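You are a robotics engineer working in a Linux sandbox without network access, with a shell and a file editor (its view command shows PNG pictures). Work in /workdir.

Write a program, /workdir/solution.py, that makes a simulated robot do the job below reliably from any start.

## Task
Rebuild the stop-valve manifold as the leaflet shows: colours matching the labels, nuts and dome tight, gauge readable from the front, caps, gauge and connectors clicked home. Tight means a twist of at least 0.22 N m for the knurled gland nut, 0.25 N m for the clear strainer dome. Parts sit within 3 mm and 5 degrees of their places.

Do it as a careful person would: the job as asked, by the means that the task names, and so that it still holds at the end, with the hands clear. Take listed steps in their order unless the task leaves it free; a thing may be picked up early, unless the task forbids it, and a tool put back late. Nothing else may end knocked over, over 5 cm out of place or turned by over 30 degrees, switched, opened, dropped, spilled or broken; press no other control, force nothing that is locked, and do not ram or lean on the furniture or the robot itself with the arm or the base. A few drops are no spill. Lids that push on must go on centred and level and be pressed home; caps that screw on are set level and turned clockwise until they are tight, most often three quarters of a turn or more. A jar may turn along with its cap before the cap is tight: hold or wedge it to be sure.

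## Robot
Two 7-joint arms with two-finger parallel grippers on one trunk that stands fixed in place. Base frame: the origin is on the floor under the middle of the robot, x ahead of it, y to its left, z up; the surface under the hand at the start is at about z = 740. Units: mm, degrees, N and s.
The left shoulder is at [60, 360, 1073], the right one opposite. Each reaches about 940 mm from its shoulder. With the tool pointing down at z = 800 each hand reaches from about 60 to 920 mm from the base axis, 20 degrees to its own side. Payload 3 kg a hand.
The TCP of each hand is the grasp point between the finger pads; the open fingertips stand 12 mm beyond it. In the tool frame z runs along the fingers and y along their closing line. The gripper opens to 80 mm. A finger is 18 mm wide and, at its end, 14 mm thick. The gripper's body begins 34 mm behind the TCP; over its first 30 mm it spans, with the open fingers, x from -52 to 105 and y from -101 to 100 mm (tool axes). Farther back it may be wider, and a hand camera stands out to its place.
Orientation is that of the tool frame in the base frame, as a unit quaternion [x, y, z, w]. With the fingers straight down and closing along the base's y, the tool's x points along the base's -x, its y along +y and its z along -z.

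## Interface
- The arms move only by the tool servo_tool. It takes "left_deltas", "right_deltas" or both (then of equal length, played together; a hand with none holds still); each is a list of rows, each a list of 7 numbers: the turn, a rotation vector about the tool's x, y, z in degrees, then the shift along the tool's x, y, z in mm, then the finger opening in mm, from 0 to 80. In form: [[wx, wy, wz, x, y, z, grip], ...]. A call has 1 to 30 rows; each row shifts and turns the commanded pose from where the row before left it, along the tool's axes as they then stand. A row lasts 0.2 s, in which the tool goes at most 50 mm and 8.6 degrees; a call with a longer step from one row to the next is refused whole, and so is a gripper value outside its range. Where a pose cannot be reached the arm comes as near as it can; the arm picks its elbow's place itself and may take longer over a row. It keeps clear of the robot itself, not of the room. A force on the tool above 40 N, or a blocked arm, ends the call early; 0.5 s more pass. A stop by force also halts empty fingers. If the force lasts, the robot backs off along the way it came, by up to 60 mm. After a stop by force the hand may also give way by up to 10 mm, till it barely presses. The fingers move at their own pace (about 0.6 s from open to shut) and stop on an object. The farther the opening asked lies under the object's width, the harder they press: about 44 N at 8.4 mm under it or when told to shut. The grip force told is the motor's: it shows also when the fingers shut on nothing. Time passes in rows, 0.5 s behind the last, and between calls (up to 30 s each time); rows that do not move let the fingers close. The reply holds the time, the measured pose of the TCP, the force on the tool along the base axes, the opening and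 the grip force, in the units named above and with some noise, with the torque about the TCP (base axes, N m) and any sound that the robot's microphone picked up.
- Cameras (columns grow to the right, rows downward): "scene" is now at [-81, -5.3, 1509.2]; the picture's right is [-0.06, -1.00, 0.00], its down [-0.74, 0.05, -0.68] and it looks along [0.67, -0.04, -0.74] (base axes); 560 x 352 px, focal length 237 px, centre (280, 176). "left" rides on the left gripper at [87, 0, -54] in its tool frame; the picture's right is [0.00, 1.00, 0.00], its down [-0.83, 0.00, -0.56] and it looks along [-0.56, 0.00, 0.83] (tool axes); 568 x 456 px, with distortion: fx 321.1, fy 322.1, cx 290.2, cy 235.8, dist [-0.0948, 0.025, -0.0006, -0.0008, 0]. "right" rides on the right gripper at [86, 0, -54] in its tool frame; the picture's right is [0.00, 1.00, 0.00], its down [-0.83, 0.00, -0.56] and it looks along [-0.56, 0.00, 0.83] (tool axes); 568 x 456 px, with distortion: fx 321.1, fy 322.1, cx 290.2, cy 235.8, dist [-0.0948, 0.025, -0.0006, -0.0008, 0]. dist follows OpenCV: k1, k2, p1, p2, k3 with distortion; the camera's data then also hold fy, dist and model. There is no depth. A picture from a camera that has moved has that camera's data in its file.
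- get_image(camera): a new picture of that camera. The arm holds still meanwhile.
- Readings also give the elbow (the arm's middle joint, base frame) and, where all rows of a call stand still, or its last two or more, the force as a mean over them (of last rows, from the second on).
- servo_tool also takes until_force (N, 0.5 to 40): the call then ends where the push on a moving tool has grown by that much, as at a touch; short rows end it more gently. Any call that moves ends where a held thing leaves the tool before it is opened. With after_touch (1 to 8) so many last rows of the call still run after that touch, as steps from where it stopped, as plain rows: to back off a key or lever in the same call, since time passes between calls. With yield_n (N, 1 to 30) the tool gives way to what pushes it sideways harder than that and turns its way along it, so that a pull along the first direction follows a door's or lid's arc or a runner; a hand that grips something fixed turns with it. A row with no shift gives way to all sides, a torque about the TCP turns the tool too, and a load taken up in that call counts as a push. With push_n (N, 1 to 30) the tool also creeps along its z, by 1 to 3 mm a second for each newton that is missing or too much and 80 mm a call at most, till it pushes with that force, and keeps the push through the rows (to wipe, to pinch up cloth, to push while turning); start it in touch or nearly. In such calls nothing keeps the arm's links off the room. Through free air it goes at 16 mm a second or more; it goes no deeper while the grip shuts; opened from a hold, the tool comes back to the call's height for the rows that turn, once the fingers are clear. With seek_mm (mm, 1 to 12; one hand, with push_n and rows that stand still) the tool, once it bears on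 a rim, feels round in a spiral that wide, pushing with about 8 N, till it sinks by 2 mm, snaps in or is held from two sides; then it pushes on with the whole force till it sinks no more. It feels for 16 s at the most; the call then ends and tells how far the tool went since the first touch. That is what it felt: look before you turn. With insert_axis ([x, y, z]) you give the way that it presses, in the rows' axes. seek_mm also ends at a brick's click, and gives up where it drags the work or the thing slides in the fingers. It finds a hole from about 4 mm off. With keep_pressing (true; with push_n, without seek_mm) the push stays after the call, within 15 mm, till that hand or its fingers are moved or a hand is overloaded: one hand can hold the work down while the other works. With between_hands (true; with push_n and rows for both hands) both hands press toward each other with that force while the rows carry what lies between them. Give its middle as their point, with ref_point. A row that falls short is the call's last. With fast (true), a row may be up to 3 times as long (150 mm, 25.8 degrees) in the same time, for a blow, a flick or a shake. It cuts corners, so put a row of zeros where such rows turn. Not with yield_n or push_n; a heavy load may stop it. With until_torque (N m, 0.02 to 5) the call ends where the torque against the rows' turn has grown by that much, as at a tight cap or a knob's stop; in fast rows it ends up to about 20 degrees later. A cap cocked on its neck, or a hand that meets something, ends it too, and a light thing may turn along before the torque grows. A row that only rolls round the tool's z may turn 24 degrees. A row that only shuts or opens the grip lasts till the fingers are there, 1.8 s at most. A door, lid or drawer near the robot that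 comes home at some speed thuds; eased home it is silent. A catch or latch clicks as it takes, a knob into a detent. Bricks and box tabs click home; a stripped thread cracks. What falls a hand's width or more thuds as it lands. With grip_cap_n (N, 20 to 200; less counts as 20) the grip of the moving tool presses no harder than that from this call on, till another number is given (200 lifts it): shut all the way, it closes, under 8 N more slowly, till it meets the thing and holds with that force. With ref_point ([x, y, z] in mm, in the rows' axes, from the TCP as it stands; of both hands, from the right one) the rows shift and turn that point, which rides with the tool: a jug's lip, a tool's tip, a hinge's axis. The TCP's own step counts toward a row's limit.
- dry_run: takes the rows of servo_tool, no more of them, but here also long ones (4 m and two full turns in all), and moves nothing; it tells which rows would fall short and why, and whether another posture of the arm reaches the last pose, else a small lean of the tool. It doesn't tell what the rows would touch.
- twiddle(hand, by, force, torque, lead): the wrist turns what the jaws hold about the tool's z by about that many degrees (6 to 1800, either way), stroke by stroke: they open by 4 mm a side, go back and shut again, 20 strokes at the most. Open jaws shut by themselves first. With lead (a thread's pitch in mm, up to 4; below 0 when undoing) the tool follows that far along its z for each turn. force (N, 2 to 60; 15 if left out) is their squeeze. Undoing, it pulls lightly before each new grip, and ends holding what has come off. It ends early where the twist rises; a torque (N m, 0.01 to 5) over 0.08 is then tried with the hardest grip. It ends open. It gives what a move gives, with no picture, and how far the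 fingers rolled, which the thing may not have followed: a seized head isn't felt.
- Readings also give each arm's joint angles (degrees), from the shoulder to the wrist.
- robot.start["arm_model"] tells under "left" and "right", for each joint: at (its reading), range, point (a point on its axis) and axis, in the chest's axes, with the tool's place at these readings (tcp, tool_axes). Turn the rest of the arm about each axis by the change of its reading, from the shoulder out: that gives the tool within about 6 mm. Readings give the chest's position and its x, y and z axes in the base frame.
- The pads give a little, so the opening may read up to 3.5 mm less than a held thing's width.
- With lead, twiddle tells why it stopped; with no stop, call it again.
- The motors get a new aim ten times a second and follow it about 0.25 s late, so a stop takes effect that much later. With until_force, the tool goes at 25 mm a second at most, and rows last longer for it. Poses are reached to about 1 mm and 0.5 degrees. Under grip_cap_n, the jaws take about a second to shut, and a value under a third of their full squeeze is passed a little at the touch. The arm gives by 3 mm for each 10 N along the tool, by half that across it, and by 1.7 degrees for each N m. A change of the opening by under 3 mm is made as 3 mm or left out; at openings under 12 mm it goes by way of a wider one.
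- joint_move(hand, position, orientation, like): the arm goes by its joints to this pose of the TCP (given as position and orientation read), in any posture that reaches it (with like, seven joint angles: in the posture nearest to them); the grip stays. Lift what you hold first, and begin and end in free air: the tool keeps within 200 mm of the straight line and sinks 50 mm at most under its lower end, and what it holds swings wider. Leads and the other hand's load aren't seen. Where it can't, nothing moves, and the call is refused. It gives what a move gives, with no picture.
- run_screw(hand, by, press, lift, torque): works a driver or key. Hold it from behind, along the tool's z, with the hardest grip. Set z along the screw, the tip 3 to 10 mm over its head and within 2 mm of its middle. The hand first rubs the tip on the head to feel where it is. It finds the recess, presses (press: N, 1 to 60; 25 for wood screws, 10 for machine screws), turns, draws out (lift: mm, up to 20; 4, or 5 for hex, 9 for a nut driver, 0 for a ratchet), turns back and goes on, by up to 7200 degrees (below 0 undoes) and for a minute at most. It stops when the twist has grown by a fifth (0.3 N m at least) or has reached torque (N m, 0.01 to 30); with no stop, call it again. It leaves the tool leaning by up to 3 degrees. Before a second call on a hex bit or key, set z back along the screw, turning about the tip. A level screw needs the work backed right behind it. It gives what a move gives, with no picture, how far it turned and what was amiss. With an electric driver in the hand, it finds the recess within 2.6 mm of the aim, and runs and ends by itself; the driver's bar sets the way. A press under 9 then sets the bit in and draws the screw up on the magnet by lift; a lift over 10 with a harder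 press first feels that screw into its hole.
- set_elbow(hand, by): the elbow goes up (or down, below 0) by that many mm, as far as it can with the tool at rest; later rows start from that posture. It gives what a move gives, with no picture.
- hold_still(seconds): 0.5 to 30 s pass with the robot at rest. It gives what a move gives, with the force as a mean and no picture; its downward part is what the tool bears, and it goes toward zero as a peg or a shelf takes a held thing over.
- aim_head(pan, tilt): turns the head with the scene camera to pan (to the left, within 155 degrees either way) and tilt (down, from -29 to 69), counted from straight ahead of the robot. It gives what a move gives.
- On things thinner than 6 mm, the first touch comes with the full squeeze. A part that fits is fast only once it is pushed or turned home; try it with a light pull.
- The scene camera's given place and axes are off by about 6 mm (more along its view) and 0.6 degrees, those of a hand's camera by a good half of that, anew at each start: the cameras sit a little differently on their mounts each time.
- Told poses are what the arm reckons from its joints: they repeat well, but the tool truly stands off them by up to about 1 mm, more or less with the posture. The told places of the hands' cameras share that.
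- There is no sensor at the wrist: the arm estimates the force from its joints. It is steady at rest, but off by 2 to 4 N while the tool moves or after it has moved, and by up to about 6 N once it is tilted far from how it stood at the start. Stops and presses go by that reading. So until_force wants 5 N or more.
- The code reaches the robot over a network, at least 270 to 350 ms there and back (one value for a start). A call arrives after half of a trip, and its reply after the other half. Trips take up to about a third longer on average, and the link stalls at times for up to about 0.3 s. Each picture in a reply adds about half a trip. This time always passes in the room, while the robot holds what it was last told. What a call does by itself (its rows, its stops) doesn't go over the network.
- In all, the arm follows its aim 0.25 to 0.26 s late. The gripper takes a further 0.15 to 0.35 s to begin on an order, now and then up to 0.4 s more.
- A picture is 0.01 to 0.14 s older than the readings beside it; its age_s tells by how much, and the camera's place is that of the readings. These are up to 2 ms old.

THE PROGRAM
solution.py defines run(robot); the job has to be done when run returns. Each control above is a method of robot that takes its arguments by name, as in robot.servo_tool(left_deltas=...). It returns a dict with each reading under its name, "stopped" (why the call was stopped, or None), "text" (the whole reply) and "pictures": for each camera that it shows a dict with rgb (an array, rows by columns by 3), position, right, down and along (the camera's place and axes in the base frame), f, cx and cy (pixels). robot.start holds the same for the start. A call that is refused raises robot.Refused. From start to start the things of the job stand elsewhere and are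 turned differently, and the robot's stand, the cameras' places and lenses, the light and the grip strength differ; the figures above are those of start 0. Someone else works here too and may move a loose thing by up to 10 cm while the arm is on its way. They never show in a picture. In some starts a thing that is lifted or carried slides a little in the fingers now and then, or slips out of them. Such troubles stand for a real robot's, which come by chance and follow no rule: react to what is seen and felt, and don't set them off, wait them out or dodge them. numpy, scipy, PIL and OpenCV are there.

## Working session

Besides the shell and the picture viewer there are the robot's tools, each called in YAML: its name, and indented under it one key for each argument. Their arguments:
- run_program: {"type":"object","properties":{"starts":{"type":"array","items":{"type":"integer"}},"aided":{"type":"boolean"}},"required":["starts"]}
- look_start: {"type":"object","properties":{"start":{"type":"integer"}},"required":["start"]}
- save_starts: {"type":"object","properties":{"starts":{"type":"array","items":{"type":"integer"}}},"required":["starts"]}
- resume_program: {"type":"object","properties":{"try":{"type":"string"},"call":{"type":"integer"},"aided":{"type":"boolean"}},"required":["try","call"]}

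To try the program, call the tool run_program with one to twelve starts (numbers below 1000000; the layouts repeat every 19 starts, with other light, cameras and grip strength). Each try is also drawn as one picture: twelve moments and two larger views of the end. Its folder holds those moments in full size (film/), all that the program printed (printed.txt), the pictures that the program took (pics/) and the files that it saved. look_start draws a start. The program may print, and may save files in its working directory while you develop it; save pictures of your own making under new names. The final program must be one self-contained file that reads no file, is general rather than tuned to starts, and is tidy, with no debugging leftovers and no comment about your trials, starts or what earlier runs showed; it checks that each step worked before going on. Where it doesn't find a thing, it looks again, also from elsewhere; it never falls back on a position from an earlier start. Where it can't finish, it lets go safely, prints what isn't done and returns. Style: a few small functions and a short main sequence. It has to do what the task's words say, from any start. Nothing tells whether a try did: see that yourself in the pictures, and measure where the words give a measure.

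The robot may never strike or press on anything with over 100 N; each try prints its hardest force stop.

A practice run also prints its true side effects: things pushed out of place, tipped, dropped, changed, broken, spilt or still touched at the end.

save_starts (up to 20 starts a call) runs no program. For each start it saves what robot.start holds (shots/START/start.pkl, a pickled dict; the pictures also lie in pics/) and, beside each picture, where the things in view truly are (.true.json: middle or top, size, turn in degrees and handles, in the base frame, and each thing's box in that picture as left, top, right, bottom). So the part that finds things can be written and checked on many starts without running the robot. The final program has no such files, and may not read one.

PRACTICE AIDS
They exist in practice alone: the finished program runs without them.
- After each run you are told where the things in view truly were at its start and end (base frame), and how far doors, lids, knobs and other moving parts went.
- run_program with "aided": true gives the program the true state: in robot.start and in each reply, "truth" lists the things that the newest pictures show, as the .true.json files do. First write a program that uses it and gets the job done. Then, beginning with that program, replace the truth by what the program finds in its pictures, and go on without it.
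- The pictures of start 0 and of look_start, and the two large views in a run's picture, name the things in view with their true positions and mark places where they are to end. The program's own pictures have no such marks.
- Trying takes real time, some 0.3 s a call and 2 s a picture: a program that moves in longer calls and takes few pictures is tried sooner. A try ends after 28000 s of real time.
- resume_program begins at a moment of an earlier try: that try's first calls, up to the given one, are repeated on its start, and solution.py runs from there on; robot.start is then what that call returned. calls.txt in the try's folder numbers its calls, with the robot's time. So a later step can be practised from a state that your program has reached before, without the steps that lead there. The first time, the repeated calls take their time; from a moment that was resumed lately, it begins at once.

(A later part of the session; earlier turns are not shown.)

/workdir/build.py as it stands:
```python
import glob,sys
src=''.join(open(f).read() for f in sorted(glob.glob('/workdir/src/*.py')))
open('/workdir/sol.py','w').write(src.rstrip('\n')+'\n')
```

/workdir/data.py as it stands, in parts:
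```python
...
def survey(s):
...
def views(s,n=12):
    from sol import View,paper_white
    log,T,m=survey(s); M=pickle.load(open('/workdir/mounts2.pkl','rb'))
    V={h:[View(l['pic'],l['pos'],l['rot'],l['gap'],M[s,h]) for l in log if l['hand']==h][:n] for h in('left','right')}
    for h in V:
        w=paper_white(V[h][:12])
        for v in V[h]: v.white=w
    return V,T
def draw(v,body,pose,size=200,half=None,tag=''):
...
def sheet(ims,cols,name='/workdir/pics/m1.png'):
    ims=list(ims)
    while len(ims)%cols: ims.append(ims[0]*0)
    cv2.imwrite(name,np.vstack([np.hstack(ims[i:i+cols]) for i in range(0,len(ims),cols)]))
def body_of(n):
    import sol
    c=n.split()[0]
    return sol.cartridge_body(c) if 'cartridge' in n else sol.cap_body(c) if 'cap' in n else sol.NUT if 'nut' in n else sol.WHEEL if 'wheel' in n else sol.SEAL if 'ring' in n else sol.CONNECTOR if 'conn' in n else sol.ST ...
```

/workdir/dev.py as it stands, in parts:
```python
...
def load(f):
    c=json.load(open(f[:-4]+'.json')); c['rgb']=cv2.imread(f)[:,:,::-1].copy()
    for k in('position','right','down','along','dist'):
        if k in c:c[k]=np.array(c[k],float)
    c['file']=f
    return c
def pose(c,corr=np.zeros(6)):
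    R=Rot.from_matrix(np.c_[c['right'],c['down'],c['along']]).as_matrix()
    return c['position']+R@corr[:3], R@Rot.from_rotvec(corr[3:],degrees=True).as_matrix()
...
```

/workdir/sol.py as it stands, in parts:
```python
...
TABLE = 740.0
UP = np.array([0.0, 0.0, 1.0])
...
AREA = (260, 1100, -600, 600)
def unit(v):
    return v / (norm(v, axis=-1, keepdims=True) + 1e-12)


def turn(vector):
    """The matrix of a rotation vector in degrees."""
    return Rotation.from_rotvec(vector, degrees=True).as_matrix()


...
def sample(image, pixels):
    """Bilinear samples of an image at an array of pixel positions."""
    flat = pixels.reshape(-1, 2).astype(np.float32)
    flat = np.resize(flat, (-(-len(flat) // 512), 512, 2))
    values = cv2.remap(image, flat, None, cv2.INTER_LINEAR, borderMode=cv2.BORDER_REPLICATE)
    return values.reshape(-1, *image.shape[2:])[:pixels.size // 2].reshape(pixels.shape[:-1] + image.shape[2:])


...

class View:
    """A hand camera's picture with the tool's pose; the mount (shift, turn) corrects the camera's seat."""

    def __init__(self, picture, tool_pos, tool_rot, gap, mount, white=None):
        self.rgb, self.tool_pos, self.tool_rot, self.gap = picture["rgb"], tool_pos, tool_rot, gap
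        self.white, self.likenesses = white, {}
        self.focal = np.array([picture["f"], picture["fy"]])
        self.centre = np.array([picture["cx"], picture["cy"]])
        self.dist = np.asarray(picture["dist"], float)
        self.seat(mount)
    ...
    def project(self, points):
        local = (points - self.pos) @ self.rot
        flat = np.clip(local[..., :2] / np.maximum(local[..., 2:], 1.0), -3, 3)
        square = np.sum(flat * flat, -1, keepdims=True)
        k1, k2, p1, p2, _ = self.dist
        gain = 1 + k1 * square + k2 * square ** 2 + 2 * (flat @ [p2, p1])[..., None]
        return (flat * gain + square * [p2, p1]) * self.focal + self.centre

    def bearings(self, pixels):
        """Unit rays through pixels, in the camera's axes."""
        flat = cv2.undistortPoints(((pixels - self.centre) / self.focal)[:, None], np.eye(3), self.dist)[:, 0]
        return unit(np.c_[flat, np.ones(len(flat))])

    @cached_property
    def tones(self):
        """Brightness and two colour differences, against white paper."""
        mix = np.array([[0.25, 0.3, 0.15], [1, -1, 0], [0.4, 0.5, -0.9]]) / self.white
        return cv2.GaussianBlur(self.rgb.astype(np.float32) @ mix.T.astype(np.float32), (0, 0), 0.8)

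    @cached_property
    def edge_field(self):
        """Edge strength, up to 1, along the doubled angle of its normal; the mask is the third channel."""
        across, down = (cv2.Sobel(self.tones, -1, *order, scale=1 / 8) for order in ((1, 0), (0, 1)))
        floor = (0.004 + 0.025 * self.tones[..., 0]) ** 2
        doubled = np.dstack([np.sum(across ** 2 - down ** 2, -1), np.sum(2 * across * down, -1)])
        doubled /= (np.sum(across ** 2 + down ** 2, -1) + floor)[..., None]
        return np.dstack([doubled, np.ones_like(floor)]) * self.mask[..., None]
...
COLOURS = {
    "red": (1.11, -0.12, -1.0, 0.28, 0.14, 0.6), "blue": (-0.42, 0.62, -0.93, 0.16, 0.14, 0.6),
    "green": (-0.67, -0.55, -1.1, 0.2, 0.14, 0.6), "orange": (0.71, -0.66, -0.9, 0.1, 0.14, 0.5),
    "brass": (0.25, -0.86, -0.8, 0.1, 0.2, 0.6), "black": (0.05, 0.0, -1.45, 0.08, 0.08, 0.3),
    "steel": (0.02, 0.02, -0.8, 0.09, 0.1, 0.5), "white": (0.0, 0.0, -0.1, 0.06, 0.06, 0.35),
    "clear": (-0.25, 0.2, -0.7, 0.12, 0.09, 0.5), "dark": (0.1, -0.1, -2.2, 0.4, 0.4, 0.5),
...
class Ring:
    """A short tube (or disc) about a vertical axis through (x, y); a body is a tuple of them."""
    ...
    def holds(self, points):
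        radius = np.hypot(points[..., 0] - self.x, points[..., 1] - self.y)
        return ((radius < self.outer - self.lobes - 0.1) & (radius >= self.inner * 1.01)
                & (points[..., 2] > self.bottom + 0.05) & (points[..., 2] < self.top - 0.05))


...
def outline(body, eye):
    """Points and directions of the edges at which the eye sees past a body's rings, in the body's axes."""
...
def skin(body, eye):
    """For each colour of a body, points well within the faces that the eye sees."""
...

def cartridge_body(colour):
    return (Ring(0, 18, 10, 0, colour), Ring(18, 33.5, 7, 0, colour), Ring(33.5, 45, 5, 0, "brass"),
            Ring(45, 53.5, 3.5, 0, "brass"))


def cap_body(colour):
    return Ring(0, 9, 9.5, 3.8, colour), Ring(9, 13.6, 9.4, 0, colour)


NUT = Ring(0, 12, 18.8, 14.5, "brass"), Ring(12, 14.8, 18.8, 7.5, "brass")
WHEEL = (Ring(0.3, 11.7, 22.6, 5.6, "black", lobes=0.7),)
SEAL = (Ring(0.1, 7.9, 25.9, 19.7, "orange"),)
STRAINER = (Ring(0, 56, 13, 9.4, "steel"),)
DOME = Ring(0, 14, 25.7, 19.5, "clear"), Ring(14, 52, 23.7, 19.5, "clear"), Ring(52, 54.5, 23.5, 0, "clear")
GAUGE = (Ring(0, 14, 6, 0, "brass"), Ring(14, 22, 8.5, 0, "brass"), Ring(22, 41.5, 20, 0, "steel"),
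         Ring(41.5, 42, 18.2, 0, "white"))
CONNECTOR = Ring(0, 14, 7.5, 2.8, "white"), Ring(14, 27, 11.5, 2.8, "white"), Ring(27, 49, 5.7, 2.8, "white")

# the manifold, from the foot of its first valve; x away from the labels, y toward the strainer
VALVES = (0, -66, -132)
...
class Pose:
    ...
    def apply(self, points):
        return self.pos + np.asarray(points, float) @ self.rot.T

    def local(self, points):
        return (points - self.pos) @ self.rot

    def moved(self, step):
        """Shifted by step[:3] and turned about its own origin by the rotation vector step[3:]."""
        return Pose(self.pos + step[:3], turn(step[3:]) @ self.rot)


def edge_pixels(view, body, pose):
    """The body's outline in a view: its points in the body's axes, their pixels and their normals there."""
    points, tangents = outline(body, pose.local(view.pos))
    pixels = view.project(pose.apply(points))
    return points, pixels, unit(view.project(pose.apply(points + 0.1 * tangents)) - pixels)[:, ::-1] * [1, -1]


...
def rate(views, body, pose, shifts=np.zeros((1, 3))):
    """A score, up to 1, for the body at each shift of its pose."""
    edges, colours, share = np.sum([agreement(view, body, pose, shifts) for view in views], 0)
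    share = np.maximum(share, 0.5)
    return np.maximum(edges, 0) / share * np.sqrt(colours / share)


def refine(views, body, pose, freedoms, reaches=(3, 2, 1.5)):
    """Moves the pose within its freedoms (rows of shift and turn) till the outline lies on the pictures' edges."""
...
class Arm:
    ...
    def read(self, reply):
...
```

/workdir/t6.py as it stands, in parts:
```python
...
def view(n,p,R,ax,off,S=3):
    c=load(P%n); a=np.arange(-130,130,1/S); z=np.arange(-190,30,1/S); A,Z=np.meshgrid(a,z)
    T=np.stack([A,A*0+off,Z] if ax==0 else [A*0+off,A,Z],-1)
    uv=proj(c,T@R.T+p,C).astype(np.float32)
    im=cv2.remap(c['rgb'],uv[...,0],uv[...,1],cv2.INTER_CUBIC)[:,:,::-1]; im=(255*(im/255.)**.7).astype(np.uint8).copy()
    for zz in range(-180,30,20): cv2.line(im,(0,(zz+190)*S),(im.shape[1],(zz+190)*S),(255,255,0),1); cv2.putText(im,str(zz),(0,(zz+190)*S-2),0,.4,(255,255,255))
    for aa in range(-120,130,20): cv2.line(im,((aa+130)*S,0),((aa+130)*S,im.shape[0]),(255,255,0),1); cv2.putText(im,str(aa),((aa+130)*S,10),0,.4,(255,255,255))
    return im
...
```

View /workdir/pics/m1.png

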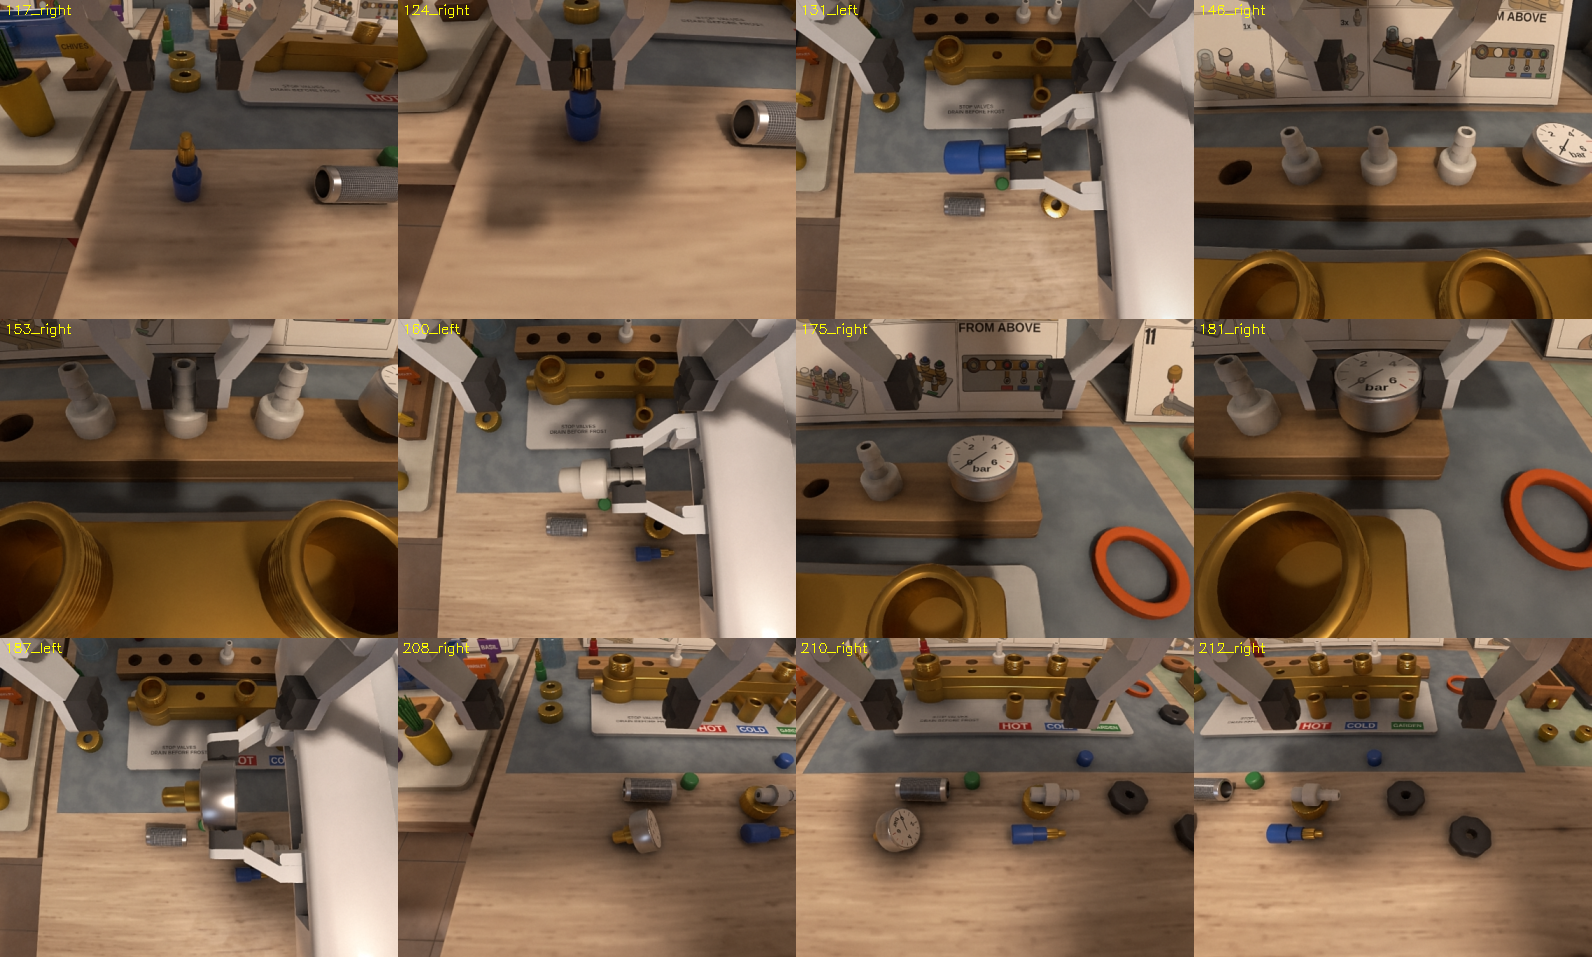

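```bash
cd /workdir && cat h1.py; python3 - <<'E'
import data,numpy as np,pickle
A={}
for s in range(19):
    log,T,m=data.survey(s); A[s]=T
    out=[]
    for t in T:
        c=np.array(t['centre']); d=min(np.hypot(c[0]-60,abs(c[1])-360),9999)
        if d>770: out.append('%s(%d,%d,%d)d%d'%(t['name'].split()[-1],*c,d))
    man=[t['centre'] for t in T if 'manif' in t['name']]
    print(s,len(T),man[:1],' '.join(out))
pickle.dump(A,open('truths.pkl','wb'))
print(sorted({t['name'] for T in A.values() for t in T}))
E
```

```text
from data import *
from sol import *
import sys,time
def ground(step,z=TABLE,area=AREA):
    x,y=np.meshgrid(np.arange(area[0],area[1],step),np.arange(area[2],area[3],step),indexing='ij')
    return np.dstack([x,y,np.full(x.shape,z)])
def stereo(a,b):
    if a.pos[1]>b.pos[1]: a,b=b,a
    step=1.5
    G=ground(step,area=(a.pos[0]-10,a.pos[0]+900,a.pos[1]-700,a.pos[1]+520))
    ims=[];ms=[]
    for v in(a,b):
        uv=v.project(G); im=sample(v.rgb,uv); ms.append(sample(v.clear_mask(),uv)>.99); ims.append(im)
    sg=cv2.StereoSGBM_create(-8,112,5,P1=8*3*25,P2=48*3*25,disp12MaxDiff=1,uniquenessRatio=8,speckleWindowSize=80,speckleRange=1,mode=cv2.STEREO_SGBM_MODE_SGBM_3WAY)
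    d=sg.compute(*ims)/16
    ok=ms[0]&(d>-8)
    cols=np.clip(np.arange(d.shape[1])-np.round(d).astype(int),0,d.shape[1]-1)
    ok&=np.take_along_axis(ms[1],cols,1)
    f=d[ok]*step/(d[ok]*step+b.pos[1]-a.pos[1])
    return G[ok]+f[:,None]*(a.pos-G[ok]),ims,d,ok
def hmap(V):
    maps=[]
    for h in V:
        for a,b in zip(V[h],V[h][1:]):
            if abs(a.pos[0]-b.pos[0])>10: continue
            P,ims,d,ok=stereo(a,b)
            ij=((P[:,:2]-[AREA[0],AREA[2]])/4).astype(int); sh=((AREA[1]-AREA[0])//4,(AREA[3]-AREA[2])//4)
            k=(ij>=0).all(1)&(ij<sh).all(1)
            H=np.full(sh,0.); np.maximum.at(H,tuple(ij[k].T),P[k,2]); maps.append(H)
    M=np.sort(maps,0)[::-1]
    n=(M>0).sum(0)
    return np.take_along_axis(M,np.maximum(1,(n-1)//2)[None],0)[0],n
if __name__=='__main__':
    out=[]
    for s in map(int,sys.argv[1:]):
        V,T=views(s); t=time.time(); H,n=hmap(V); print(time.time()-t)
        im=cv2.applyColorMap(np.clip((H-730)*1.6,0,255).astype(np.uint8),cv2.COLORMAP_TURBO); im[H==0]=255
        out.append(cv2.resize(im[::-1,::-1],None,fx=3,fy=3,interpolation=0))
    cv2.imwrite('pics/m1.png',np.vstack([np.hstack(out[i:i+2]) for i in range(0,len(out),2)]))
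0 17 [] cartridge(854,127,767)d827 strainer(949,304,768)d890 connector(798,48,771)d801 connector(798,-2,771)d820 connector(798,-52,771)d799
1 18 [] connector(785,-35,771)d794 connector(785,-85,771)d775 dome(884,187,767)d841 cartridge(847,-6,767)d862
2 18 [] cartridge(791,33,767)d800 dome(856,197,767)d812
3 16 [] connector(846,-55,771)d843 connector(846,-105,771)d826
4 17 [] cartridge(807,123,767)d783
5 16 [] 
6 17 [] cartridge(919,285,767)d862 cartridge(848,-116,767)d824 strainer(852,213,768)d805 connector(789,71,771)d784 connector(789,21,771)d803 connector(789,-29,771)d800
7 18 [] cartridge(802,32,767)d811
8 16 [] cartridge(940,176,767)d899 cartridge(848,1,767)d865 strainer(806,129,768)d780 connector(793,-92,771)d780
9 17 [] strainer(880,209,768)d833
10 16 [] cartridge(844,-141,767)d814 cartridge(849,3,767)d866 cartridge(844,-48,767)d843 connector(788,-103,771)d772
11 16 [] cartridge(804,58,767)d802
12 16 [] cartridge(789,78,767)d781 strainer(858,258,768)d804 connector(748,-2,771)d775
13 18 [] cartridge(799,-79,767)d790 dome(834,195,767)d791
14 17 [] cartridge(803,-8,767)d822 strainer(804,118,768)d782
15 16 [] cartridge(857,61,767)d851 connector(798,-52,771)d799 connector(798,-102,771)d781
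16 16 [] cartridge(802,5,767)d822
17 18 [] cartridge(895,178,767)d854 cartridge(804,115,767)d783 dome(814,187,767)d773
18 16 [] cartridge(845,-21,767)d855 ring(924,-364,744)d864 strainer(855,40,768)d856 connector(791,-118,771)d770
['black handwheel', 'blue index cap', 'blue valve cartridge', 'clear strainer dome', 'gauze strainer', 'green index cap', 'green valve cartridge', 'knurled gland nut', 'orange sealing ring', 'red index cap', 'red valve cartridge', 'white hose connector']
```

```bash
cd /workdir && cat >> data.py <<'E'
def run13():
    from sol import View
    L=pickle.load(open('/workdir/runs/013_start11/log.pkl','rb')); M=pickle.load(open('/workdir/mounts2.pkl','rb'))
    fs=[f for f in sorted(glob.glob('/workdir/runs/013_start11/pics/*.png')) if not f.split('/')[-1].startswith('000')]
    V,T=views(11); out=[]
    for l,f in zip(L,fs):
        l['pic']['rgb']=cv2.imread(f)[:,:,::-1].copy()
        out.append(View(l['pic'],l['pos'],l['rot'],l['gap'],M[11,l['hand']],V[l['hand']][0].white))
    return out,L
E
cat > k3.py <<'E'
from data import *
from sol import *
import sol
V,L=run13()
XYZ=np.eye(6)[:3]
ims=[]
for name,ids,xy,z in (('wheel',(0,1,3),(448,-165),740),('cap',(8,9,11),(513,-122),740),('gauze',(16,17,19),(440,48),740),('nut',(21,22,24),(543,142),740),('cartridge',(29,30,32),(443,121),740),('connector',(37,38,40),(735,-143),747),('gauge',(45,46,48),(734.5,-258),747)):
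    c=[t for t in L[ids[1]]['truth'] if name in t['name']]
    t=min(c,key=lambda t:norm(np.subtract(t['centre'][:2],xy))) if c else dict(centre=[*xy,0],name='gauge')
    if name=='wheel': print(t)
    P=Pose(np.array([*t['centre'][:2],z],float),turn([0,0,t.get('turn',t.get('yaw',0))]))
    b=body_of(t['name']); vs=[V[i] for i in ids]
    Q=refine(vs,b,P,XYZ,(5,3,2))
    print(name,(Q.pos-P.pos).round(2),rate(vs,b,Q))
    ims+=[draw(v,b,P,300,tag=name) for v in vs[1:]]
sheet(ims,5)
E
python3 k3.py
```

```text
{'name': 'black handwheel', 'centre': [448.0, -165.0, 746.0], 'size': [44.0, 44.0, 12.0], 'yaw': -49.0, 'tilt': 0, 'foot_top_z': [740.0, 752.0]}
wheel [ 5.26  0.41 -4.07] [0.4142257]
cap [ 1.24  0.02 -1.05] [0.70655605]
gauze [ 0.33 -0.11 -1.15] [0.48141249]
nut [ 1.04  0.51 -0.18] [0.73295718]
cartridge [2.03 0.37 0.13] [0.59863889]
connector [1.21 0.54 0.37] [0.42314625]
gauge [1.17 0.09 0.74] [0.5002679]
```

View /workdir/pics/m1.png

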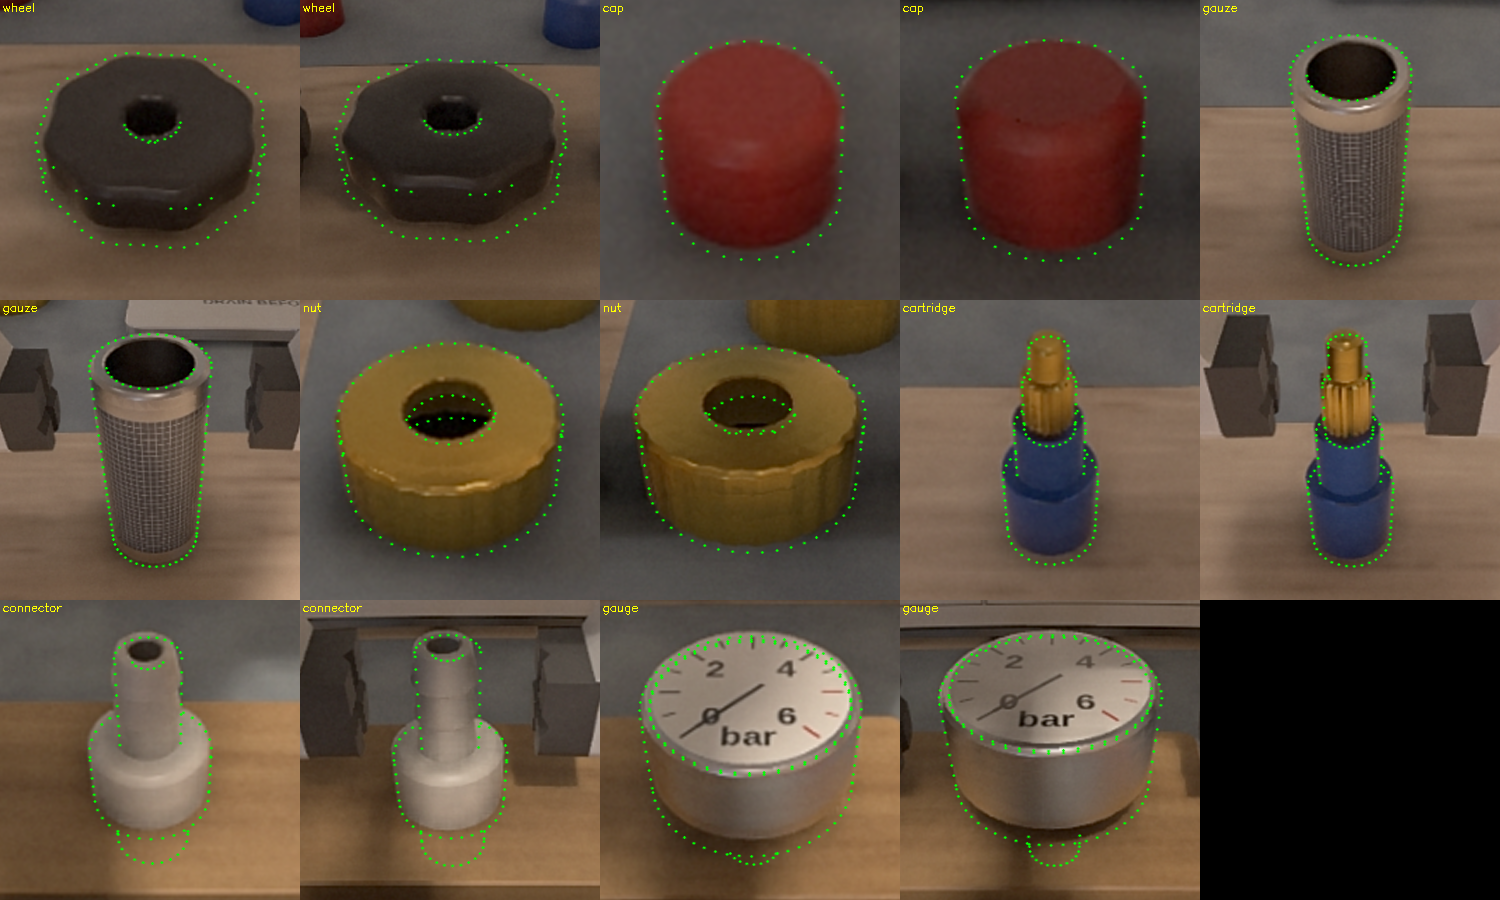

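```bash
cd /workdir && cat > fitdims.py <<'E'
from data import *
from sol import *
import sol
from dataclasses import replace
def offsets(view,body,pose,reach):
    """edge points with the measured offset along the normal, and for each its ring and which dims it depends on"""
    points,pixels,normals=edge_pixels(view,body,pose)
    steps=np.arange(-reach-1,reach+1.01,.25)
    profile=sample(view.tones,pixels[:,None]+normals[:,None]*steps[:,None])
    rise=norm(profile[:,4:]-profile[:,:-4],axis=-1)
    peak=np.argmax(rise*np.exp(-.5*(steps[2:-2]/reach)**2),1)
    near=np.abs(np.arange(rise.shape[1])-peak[:,None])<=5
    s=np.max(rise*near,1); mass=np.maximum(rise*near-.7*s[:,None],1e-9)
    return points,pixels,normals,mass@steps[2:-2]/mass.sum(1),s**2/(s**2+.03**2)*(sample(view.mask,pixels)>.99)
def fit(body,groups,free=(0,1),tie=None,reaches=(5,4,3,2,2,1.5),damp=1.0):
    body=list(body); poses=[g[1] for g in groups]; n=len(body)*4
    for reach in reaches:
        J=[];r=[];w=[]
        for gi,(vs,_) in enumerate(groups):
            for v in vs:
                pts,px,nn,off,wt=offsets(v,tuple(body),poses[gi],reach)
                row=np.zeros((len(pts),n+len(free)*len(groups)))
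                def d(delta): return np.sum((v.project(poses[gi].apply(pts+.1*delta))-px)*nn,1)*10
                done=np.zeros(len(pts),bool)
                for k,g in enumerate(body):
                    rel=pts-[g.x,g.y,0]; rad=np.hypot(rel[:,0],rel[:,1]); e=rel*[1,1,0]/(rad[:,None]+1e-9)
                    inz=(pts[:,2]>=g.bottom-1e-6)&(pts[:,2]<=g.top+1e-6)&~done
                    o=inz&(np.abs(rad-g.outer)<=g.lobes+1e-4); i=inz&(np.abs(rad-g.inner)<1e-4); on=o|i; done|=on
                    row[:,4*k]=d(UP*np.ones((len(pts),1)))*(on&(np.abs(pts[:,2]-g.bottom)<1e-6))
                    row[:,4*k+1]=d(UP*np.ones((len(pts),1)))*(on&(np.abs(pts[:,2]-g.top)<1e-6))
                    row[:,4*k+2]=d(e)*o; row[:,4*k+3]=d(e)*i
                for j,a in enumerate(free): row[:,n+gi*len(free)+j]=d(np.tile(np.eye(3)[a]@poses[gi].rot,(len(pts),1)))
                J.append(row);r.append(off);w.append(wt)
        J=np.concatenate(J);r=np.concatenate(r);w=np.concatenate(w)
        T=np.eye(J.shape[1])
        for grp in tie or []:
            for b in grp[1:]: T[:,grp[0]]+=T[:,b]; T[:,b]=0
        J=J@T; x=np.zeros(J.shape[1])
        for sc in np.geomspace(reach,.6,5):
            W=J.T*w/(1+((r-J@x)/sc)**2); x=np.linalg.solve(W@J+damp*len(groups)*np.eye(len(x)),W@r)
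        x=T@x
        body=[replace(g,bottom=g.bottom+x[4*k],top=g.top+x[4*k+1],outer=g.outer+x[4*k+2],inner=g.inner+x[4*k+3]) for k,g in enumerate(body)]
        for gi in range(len(groups)):
            s=np.zeros(6); s[list(free)]=x[n+gi*len(free):n+(gi+1)*len(free)]; poses[gi]=poses[gi].moved(s)
    return tuple(body),poses
def show(body): return ', '.join('Ring(%.1f, %.1f, %.1f, %.1f, "%s")'%(g.bottom,g.top,g.outer,g.inner,g.colour) for g in body)
def chain(k): return [(4*i+1,4*i+4) for i in range(k-1)]
if __name__=='__main__':
    V,L=run13(); ims=[]
    for name,ids,xy,z,b,tie in (('wheel',(0,1,2,3),(448,-165),740,(Ring(1,11,21.5,5.5,'black',lobes=.7),),None),('cap',(8,9,10,11),(513,-122),740,(Ring(.5,13.5,9.5,0,'red'),),None),
        ('gauze',(16,17,18,19),(440,48),740,(Ring(0,55.6,12.6,9.6,'steel'),),None),('nut',(21,22,23,24),(543,142),740,NUT,chain(2)+[(2,6)]),('cartridge',(29,30,31,32),(443,121),740,cartridge_body('blue'),chain(4)),
        ('connector',(37,38,39,40),(735,-143),747,CONNECTOR[1:],chain(2)),('gauge',(45,46,47,48),(734.5,-258),747,(Ring(23,41.5,19.8,0,'steel'),Ring(41.5,42,18.2,0,'white')),None)):
        c=[t for t in L[ids[1]]['truth'] if name in t['name']]
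        t=min(c,key=lambda t:norm(np.subtract(t['centre'][:2],xy))) if c else dict(centre=[*xy,0],name='gauge')
        P=Pose(np.array([*t['centre'][:2],z],float)+[1,.3,0],turn([0,0,t.get('yaw',0)])); vs=[V[i] for i in ids]
        B,(Q,)=fit(b,[(vs,P)],tie=tie)
        R=refine(vs,B,Q,np.eye(6)[:3])
        print(name,(Q.pos-P.pos).round(2),(R.pos-P.pos).round(2),rate(vs,B,Q).round(2),show(B))
        ims+=[draw(v,B,Q,300,tag=name) for v in vs[1::2]]
    sheet(ims,5)
E
python3 fitdims.py
```

```text
wheel [-0.56 -0.2   0.  ] [-0.56 -0.2   0.  ] [0.59] Ring(2.8, 11.6, 20.9, 4.9, "black")
cap [-0.82 -0.42  0.  ] [-0.81 -0.42 -0.01] [0.77] Ring(1.1, 13.2, 9.2, 0.0, "red")
gauze [-0.85 -0.39  0.  ] [-0.81 -0.39  0.01] [0.51] Ring(1.5, 55.1, 12.9, 9.6, "steel")
nut [-1.16  0.07  0.  ] [-1.17  0.07  0.01] [0.57] Ring(1.5, 15.4, 18.4, 18.5, "brass"), Ring(15.4, 15.5, 18.4, 7.3, "brass")
cartridge [-0.16 -0.03  0.  ] [-0.16 -0.03  0.  ] [0.64] Ring(1.4, 21.1, 9.7, 0.0, "blue"), Ring(21.1, 35.6, 6.8, 0.0, "blue"), Ring(35.6, 46.2, 4.9, 0.0, "brass"), Ring(46.2, 54.1, 3.4, 0.0, "brass")
connector [-0.66  0.16  0.  ] [-0.66  0.16  0.  ] [0.57] Ring(16.2, 28.2, 11.3, 2.8, "white"), Ring(28.2, 49.9, 5.4, 2.7, "white")
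gauge [-0.39 -0.31  0.  ] [-0.36 -0.3  -0.04] [0.63] Ring(23.3, 43.4, 18.0, 0.0, "steel"), Ring(43.2, 43.2, 18.1, 0.0, "white")
```

View /workdir/pics/m1.png

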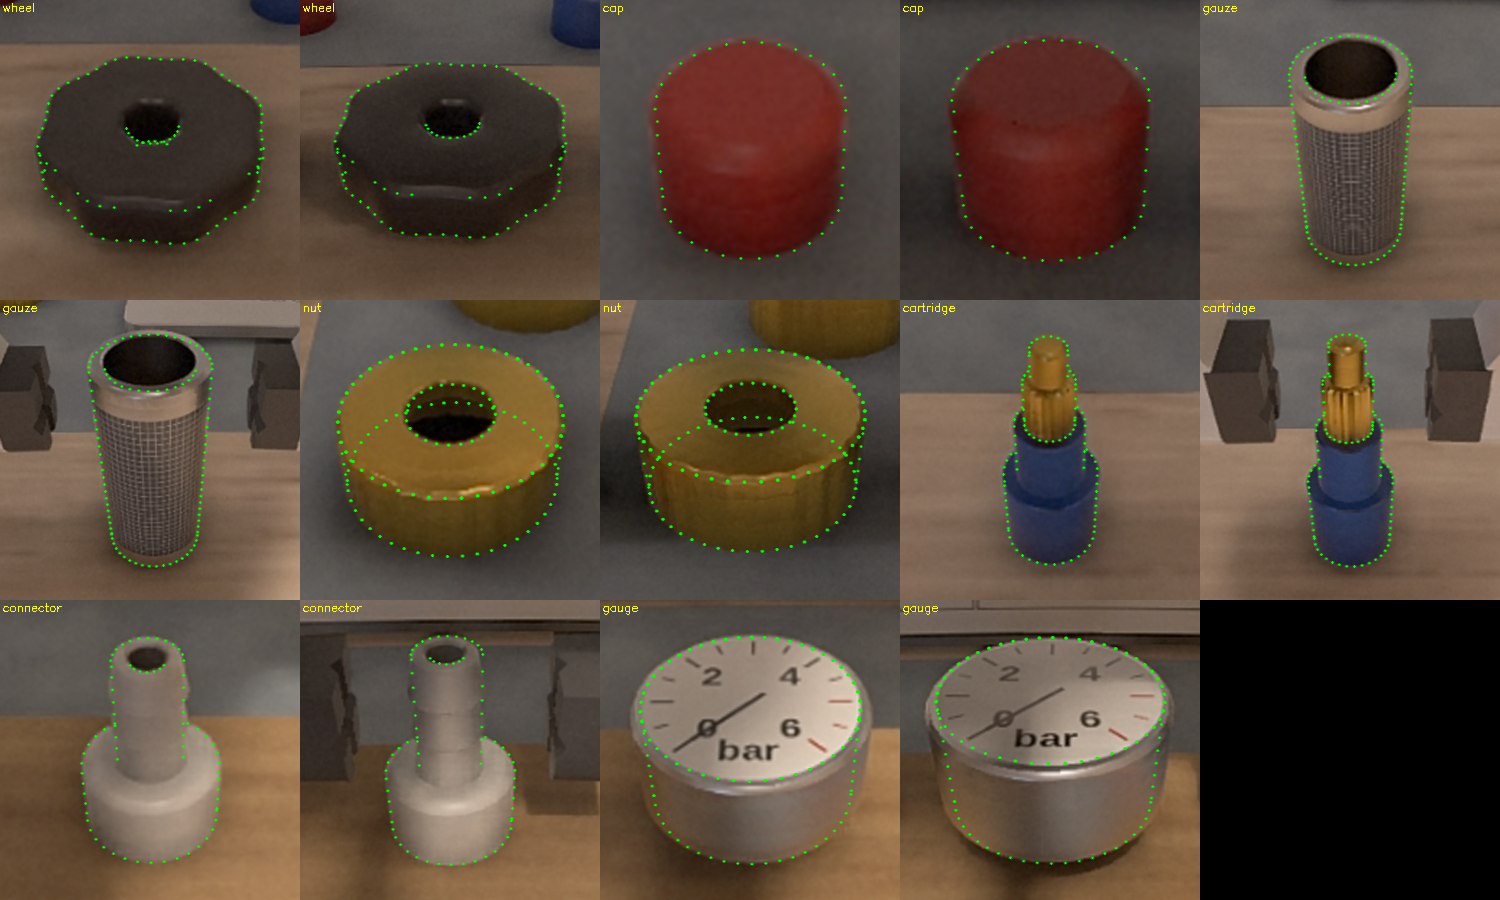

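```bash
cd /workdir && python3 - <<'E'
import re
s=open('src/c_shapes.py').read()
a=s.index('def cartridge_body'); b=s.index('# the manifold, from')
s=s[:a]+'''def cartridge_body(colour):
    return (Ring(0.8, 20.3, 9.8, 0, colour), Ring(20.3, 35, 6.8, 0, colour), Ring(35, 45.6, 4.9, 0, "brass"),
            Ring(45.6, 53.6, 3.4, 0, "brass"))


def cap_body(colour):
    return Ring(0.6, 9, 9.3, 3.8, colour), Ring(9, 12.9, 9.3, 0, colour)


NUT = Ring(0.8, 12, 18.5, 14.5, "brass"), Ring(12, 14.8, 18.5, 7.3, "brass")
WHEEL = (Ring(1.5, 10.7, 21, 4.9, "black", lobes=0.7),)
SEAL = (Ring(0.1, 7.9, 25.9, 19.7, "orange"),)
STRAINER = (Ring(1, 54.8, 12.9, 9.6, "steel"),)
DOME = Ring(0, 14, 25.7, 19.5, "clear"), Ring(14, 52, 23.7, 19.5, "clear"), Ring(52, 54.5, 23.5, 0, "clear")
GAUGE = (Ring(0.5, 14, 6, 0, "brass"), Ring(14, 23, 8.5, 0, "brass"), Ring(23, 41.6, 19.7, 0, "steel"),
         Ring(41.6, 42.4, 18.1, 0, "white"))
CONNECTOR = Ring(0.5, 15.4, 7.4, 2.7, "white"), Ring(15.4, 27.5, 11.3, 2.7, "white"), Ring(27.5, 49.2, 5.4, 2.7, "white")

'''+s[b:]
s=s.replace('''        radius = np.hypot(points[..., 0] - self.x, points[..., 1] - self.y)
        return ((radius < self.outer - self.lobes - 0.1) & (radius >= self.inner * 1.01)
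''','''        x, y = points[..., 0] - self.x, points[..., 1] - self.y
        radius = np.hypot(x, y)
        outer = self.outer - self.lobes * np.cos(8 * np.arctan2(y, x)) if self.lobes else self.outer
        return ((radius < outer - 0.1) & (radius >= self.inner * 1.01)
''')
open('src/c_shapes.py','w').write(s)

s=open('src/b_view.py').read()
a=s.index('    @cached_property\n    def tones'); b=s.index('    @cached_property\n    def mask')
s=s[:a]+'''    @cached_property
    def balanced(self):
        return (self.rgb / self.white).astype(np.float32)

'''+s[b:]
s=s.replace('''class View:
    """A hand''','''class Picture:
    """Edges and colours of a picture that is balanced against white paper and valid within a mask."""

    def __init__(self, balanced, mask):
        self.balanced, self.mask, self.likenesses = balanced, mask, {}

    @cached_property
    def tones(self):
        """Brightness and two colour differences."""
        mix = np.float32([[0.25, 0.3, 0.15], [1, -1, 0], [0.4, 0.5, -0.9]])
        return cv2.GaussianBlur(cv2.transform(self.balanced, mix), (0, 0), 0.8)

    @cached_property
    def edge_field(self):
        """Edge strength, up to 1, along the doubled angle of its normal; the mask is the third channel."""
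        across, down = (cv2.Sobel(self.tones, -1, *order, scale=1 / 8) for order in ((1, 0), (0, 1)))
        xx, yy, xy = (np.einsum("ijk,ijk->ij", a, b) for a, b in ((across, across), (down, down), (across, down)))
        gain = self.mask / (xx + yy + (0.004 + 0.025 * self.tones[..., 0]) ** 2)
        return cv2.merge([(xx - yy) * gain, 2 * xy * gain, self.mask])

    @cached_property
    def shades(self):
        red, green, blue = cv2.split(cv2.GaussianBlur(self.balanced, (0, 0), 1.0) + 0.04)
        return np.log([red / green, blue / green, (red + green + blue) / 3])

    def likeness(self, colour):
        """How much each pixel looks like a colour, from 0 to 1."""
        if colour not in self.likenesses:
            means, spreads = np.float32(COLOURS[colour]).reshape(2, 3, 1, 1)
            self.likenesses[colour] = np.exp(-0.5 * np.sum(((self.shades - means) / spreads) ** 2, 0)) * self.mask
        return self.likenesses[colour]


class View(Picture):
    """A hand''')
open('src/b_view.py','w').write(s)
E
cat > src/d_search.py <<'E'


class Focus:
    """Many views laid over each other on level planes: each plane shows sharply what lies at its height."""
    CELL, LAYER = 2.0, 4.0

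    def __init__(self, views, area=AREA):
        self.views, self.area, self.planes = views, area, {}

    def plane(self, height):
        layer = round((height - TABLE) / self.LAYER)
        if layer not in self.planes:
            coarse = ground(self.area, 5 * self.CELL, TABLE + layer * self.LAYER)
            total = 1e-6
            for view in self.views:
                weight = np.clip(unit(view.pos - coarse)[..., 2:], 0, 1) ** 6 * view.faces(coarse)[..., None]
                fine = cv2.resize(np.float32(np.dstack([view.project(coarse), weight])), None, fx=5, fy=5)
                seen = cv2.remap(view.masked, fine[..., :2].copy(), None, cv2.INTER_LINEAR)
                total = total + seen * fine[..., 2:]
            self.planes[layer] = Picture(total[..., :3] / total[..., 3:], np.float32(total[..., 3] > 0.01))
        return self.planes[layer]

    def gather(self, points, layers):
        """The mean, for each cell as the origin, of what layers(plane, index) holds at the points."""
        total = 0
        for index, (x, y, z) in enumerate(points):
            total = total + np.roll(layers(self.plane(z), index), (-round(x / self.CELL), -round(y / self.CELL)), (0, 1))
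        return total / len(points)

    def scores(self, body, pose):
        """How well the body, seen from above, fits when its pose is shifted to each cell."""
        eye = pose.local(pose.pos + 1e4 * UP)
        points, tangents = outline(body, eye)
        angles = 2 * np.arctan2(*(tangents @ pose.rot.T)[:, 1::-1].T)
        edges = self.gather(pose.apply(points), lambda plane, i: plane.edge_field[..., 0] * np.cos(angles[i]).item()
                            - plane.edge_field[..., 1] * np.sin(angles[i]).item())
        colours = [self.gather(pose.apply(spots), lambda plane, _: plane.likeness(colour))
                   for colour, spots in skin(body, eye).items() if len(spots)]
        return np.maximum(edges, 0) * np.sqrt(np.mean(colours, 0))

    def proposals(self, body, poses, count):
        """The likeliest places of a body, each in the best of the poses (which stand over the origin)."""
        scores = np.array([self.scores(body, pose) for pose in poses])
        best = scores.max(0)
        peaks = np.argwhere(best == cv2.dilate(best, np.ones((11, 11))))
        peaks = peaks[np.argsort(-best[tuple(peaks.T)])[:count]]
        cells = ground(self.area, self.CELL, 0)
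        return [poses[scores[:, i, j].argmax()].moved(np.r_[cells[i, j], 0, 0, 0]) for i, j in peaks]
E
python3 - <<'E'
s=open('/workdir/src/a_head.py').read()
s+='''

def ground(area, cell, height):
    """The middles of a level grid's cells; rows run along x."""
    x, y = (np.arange(low + cell / 2, high, cell) for low, high in (area[:2], area[2:]))
    return np.stack(np.broadcast_arrays(x[:, None], y, height), -1)
'''
open('/workdir/src/a_head.py','w').write(s)
s=open('/workdir/src/b_view.py').read()
s=s.replace('''    def bearings(self''','''    def faces(self, points):
        return unit(points - self.pos) @ self.rot[:, 2] > 0.6

    def bearings(self''')
s=s.replace('''    @cached_property
    def mask(self):''','''    @cached_property
    def masked(self):
        return np.dstack([self.balanced * self.mask[..., None], self.mask])

    @cached_property
    def mask(self):''')
open('/workdir/src/b_view.py','w').write(s)
E
python3 build.py; cat > k4.py <<'E'
from data import *
from sol import *
import time
V,T=views(0); F=Focus(V['left']+V['right'])
t=time.time(); ims=[F.plane(z).balanced for z in (752,796)]; print(time.time()-t)
cv2.imwrite('pics/m1.png',np.vstack([cv2.resize(np.clip(255*i[::-1,::-1,::-1]**.8*.9,0,255).astype(np.uint8),None,fx=2,fy=2)[100:740] for i in ims]))
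E
python3 k4.py
```

```text
0.6638298034667969
```

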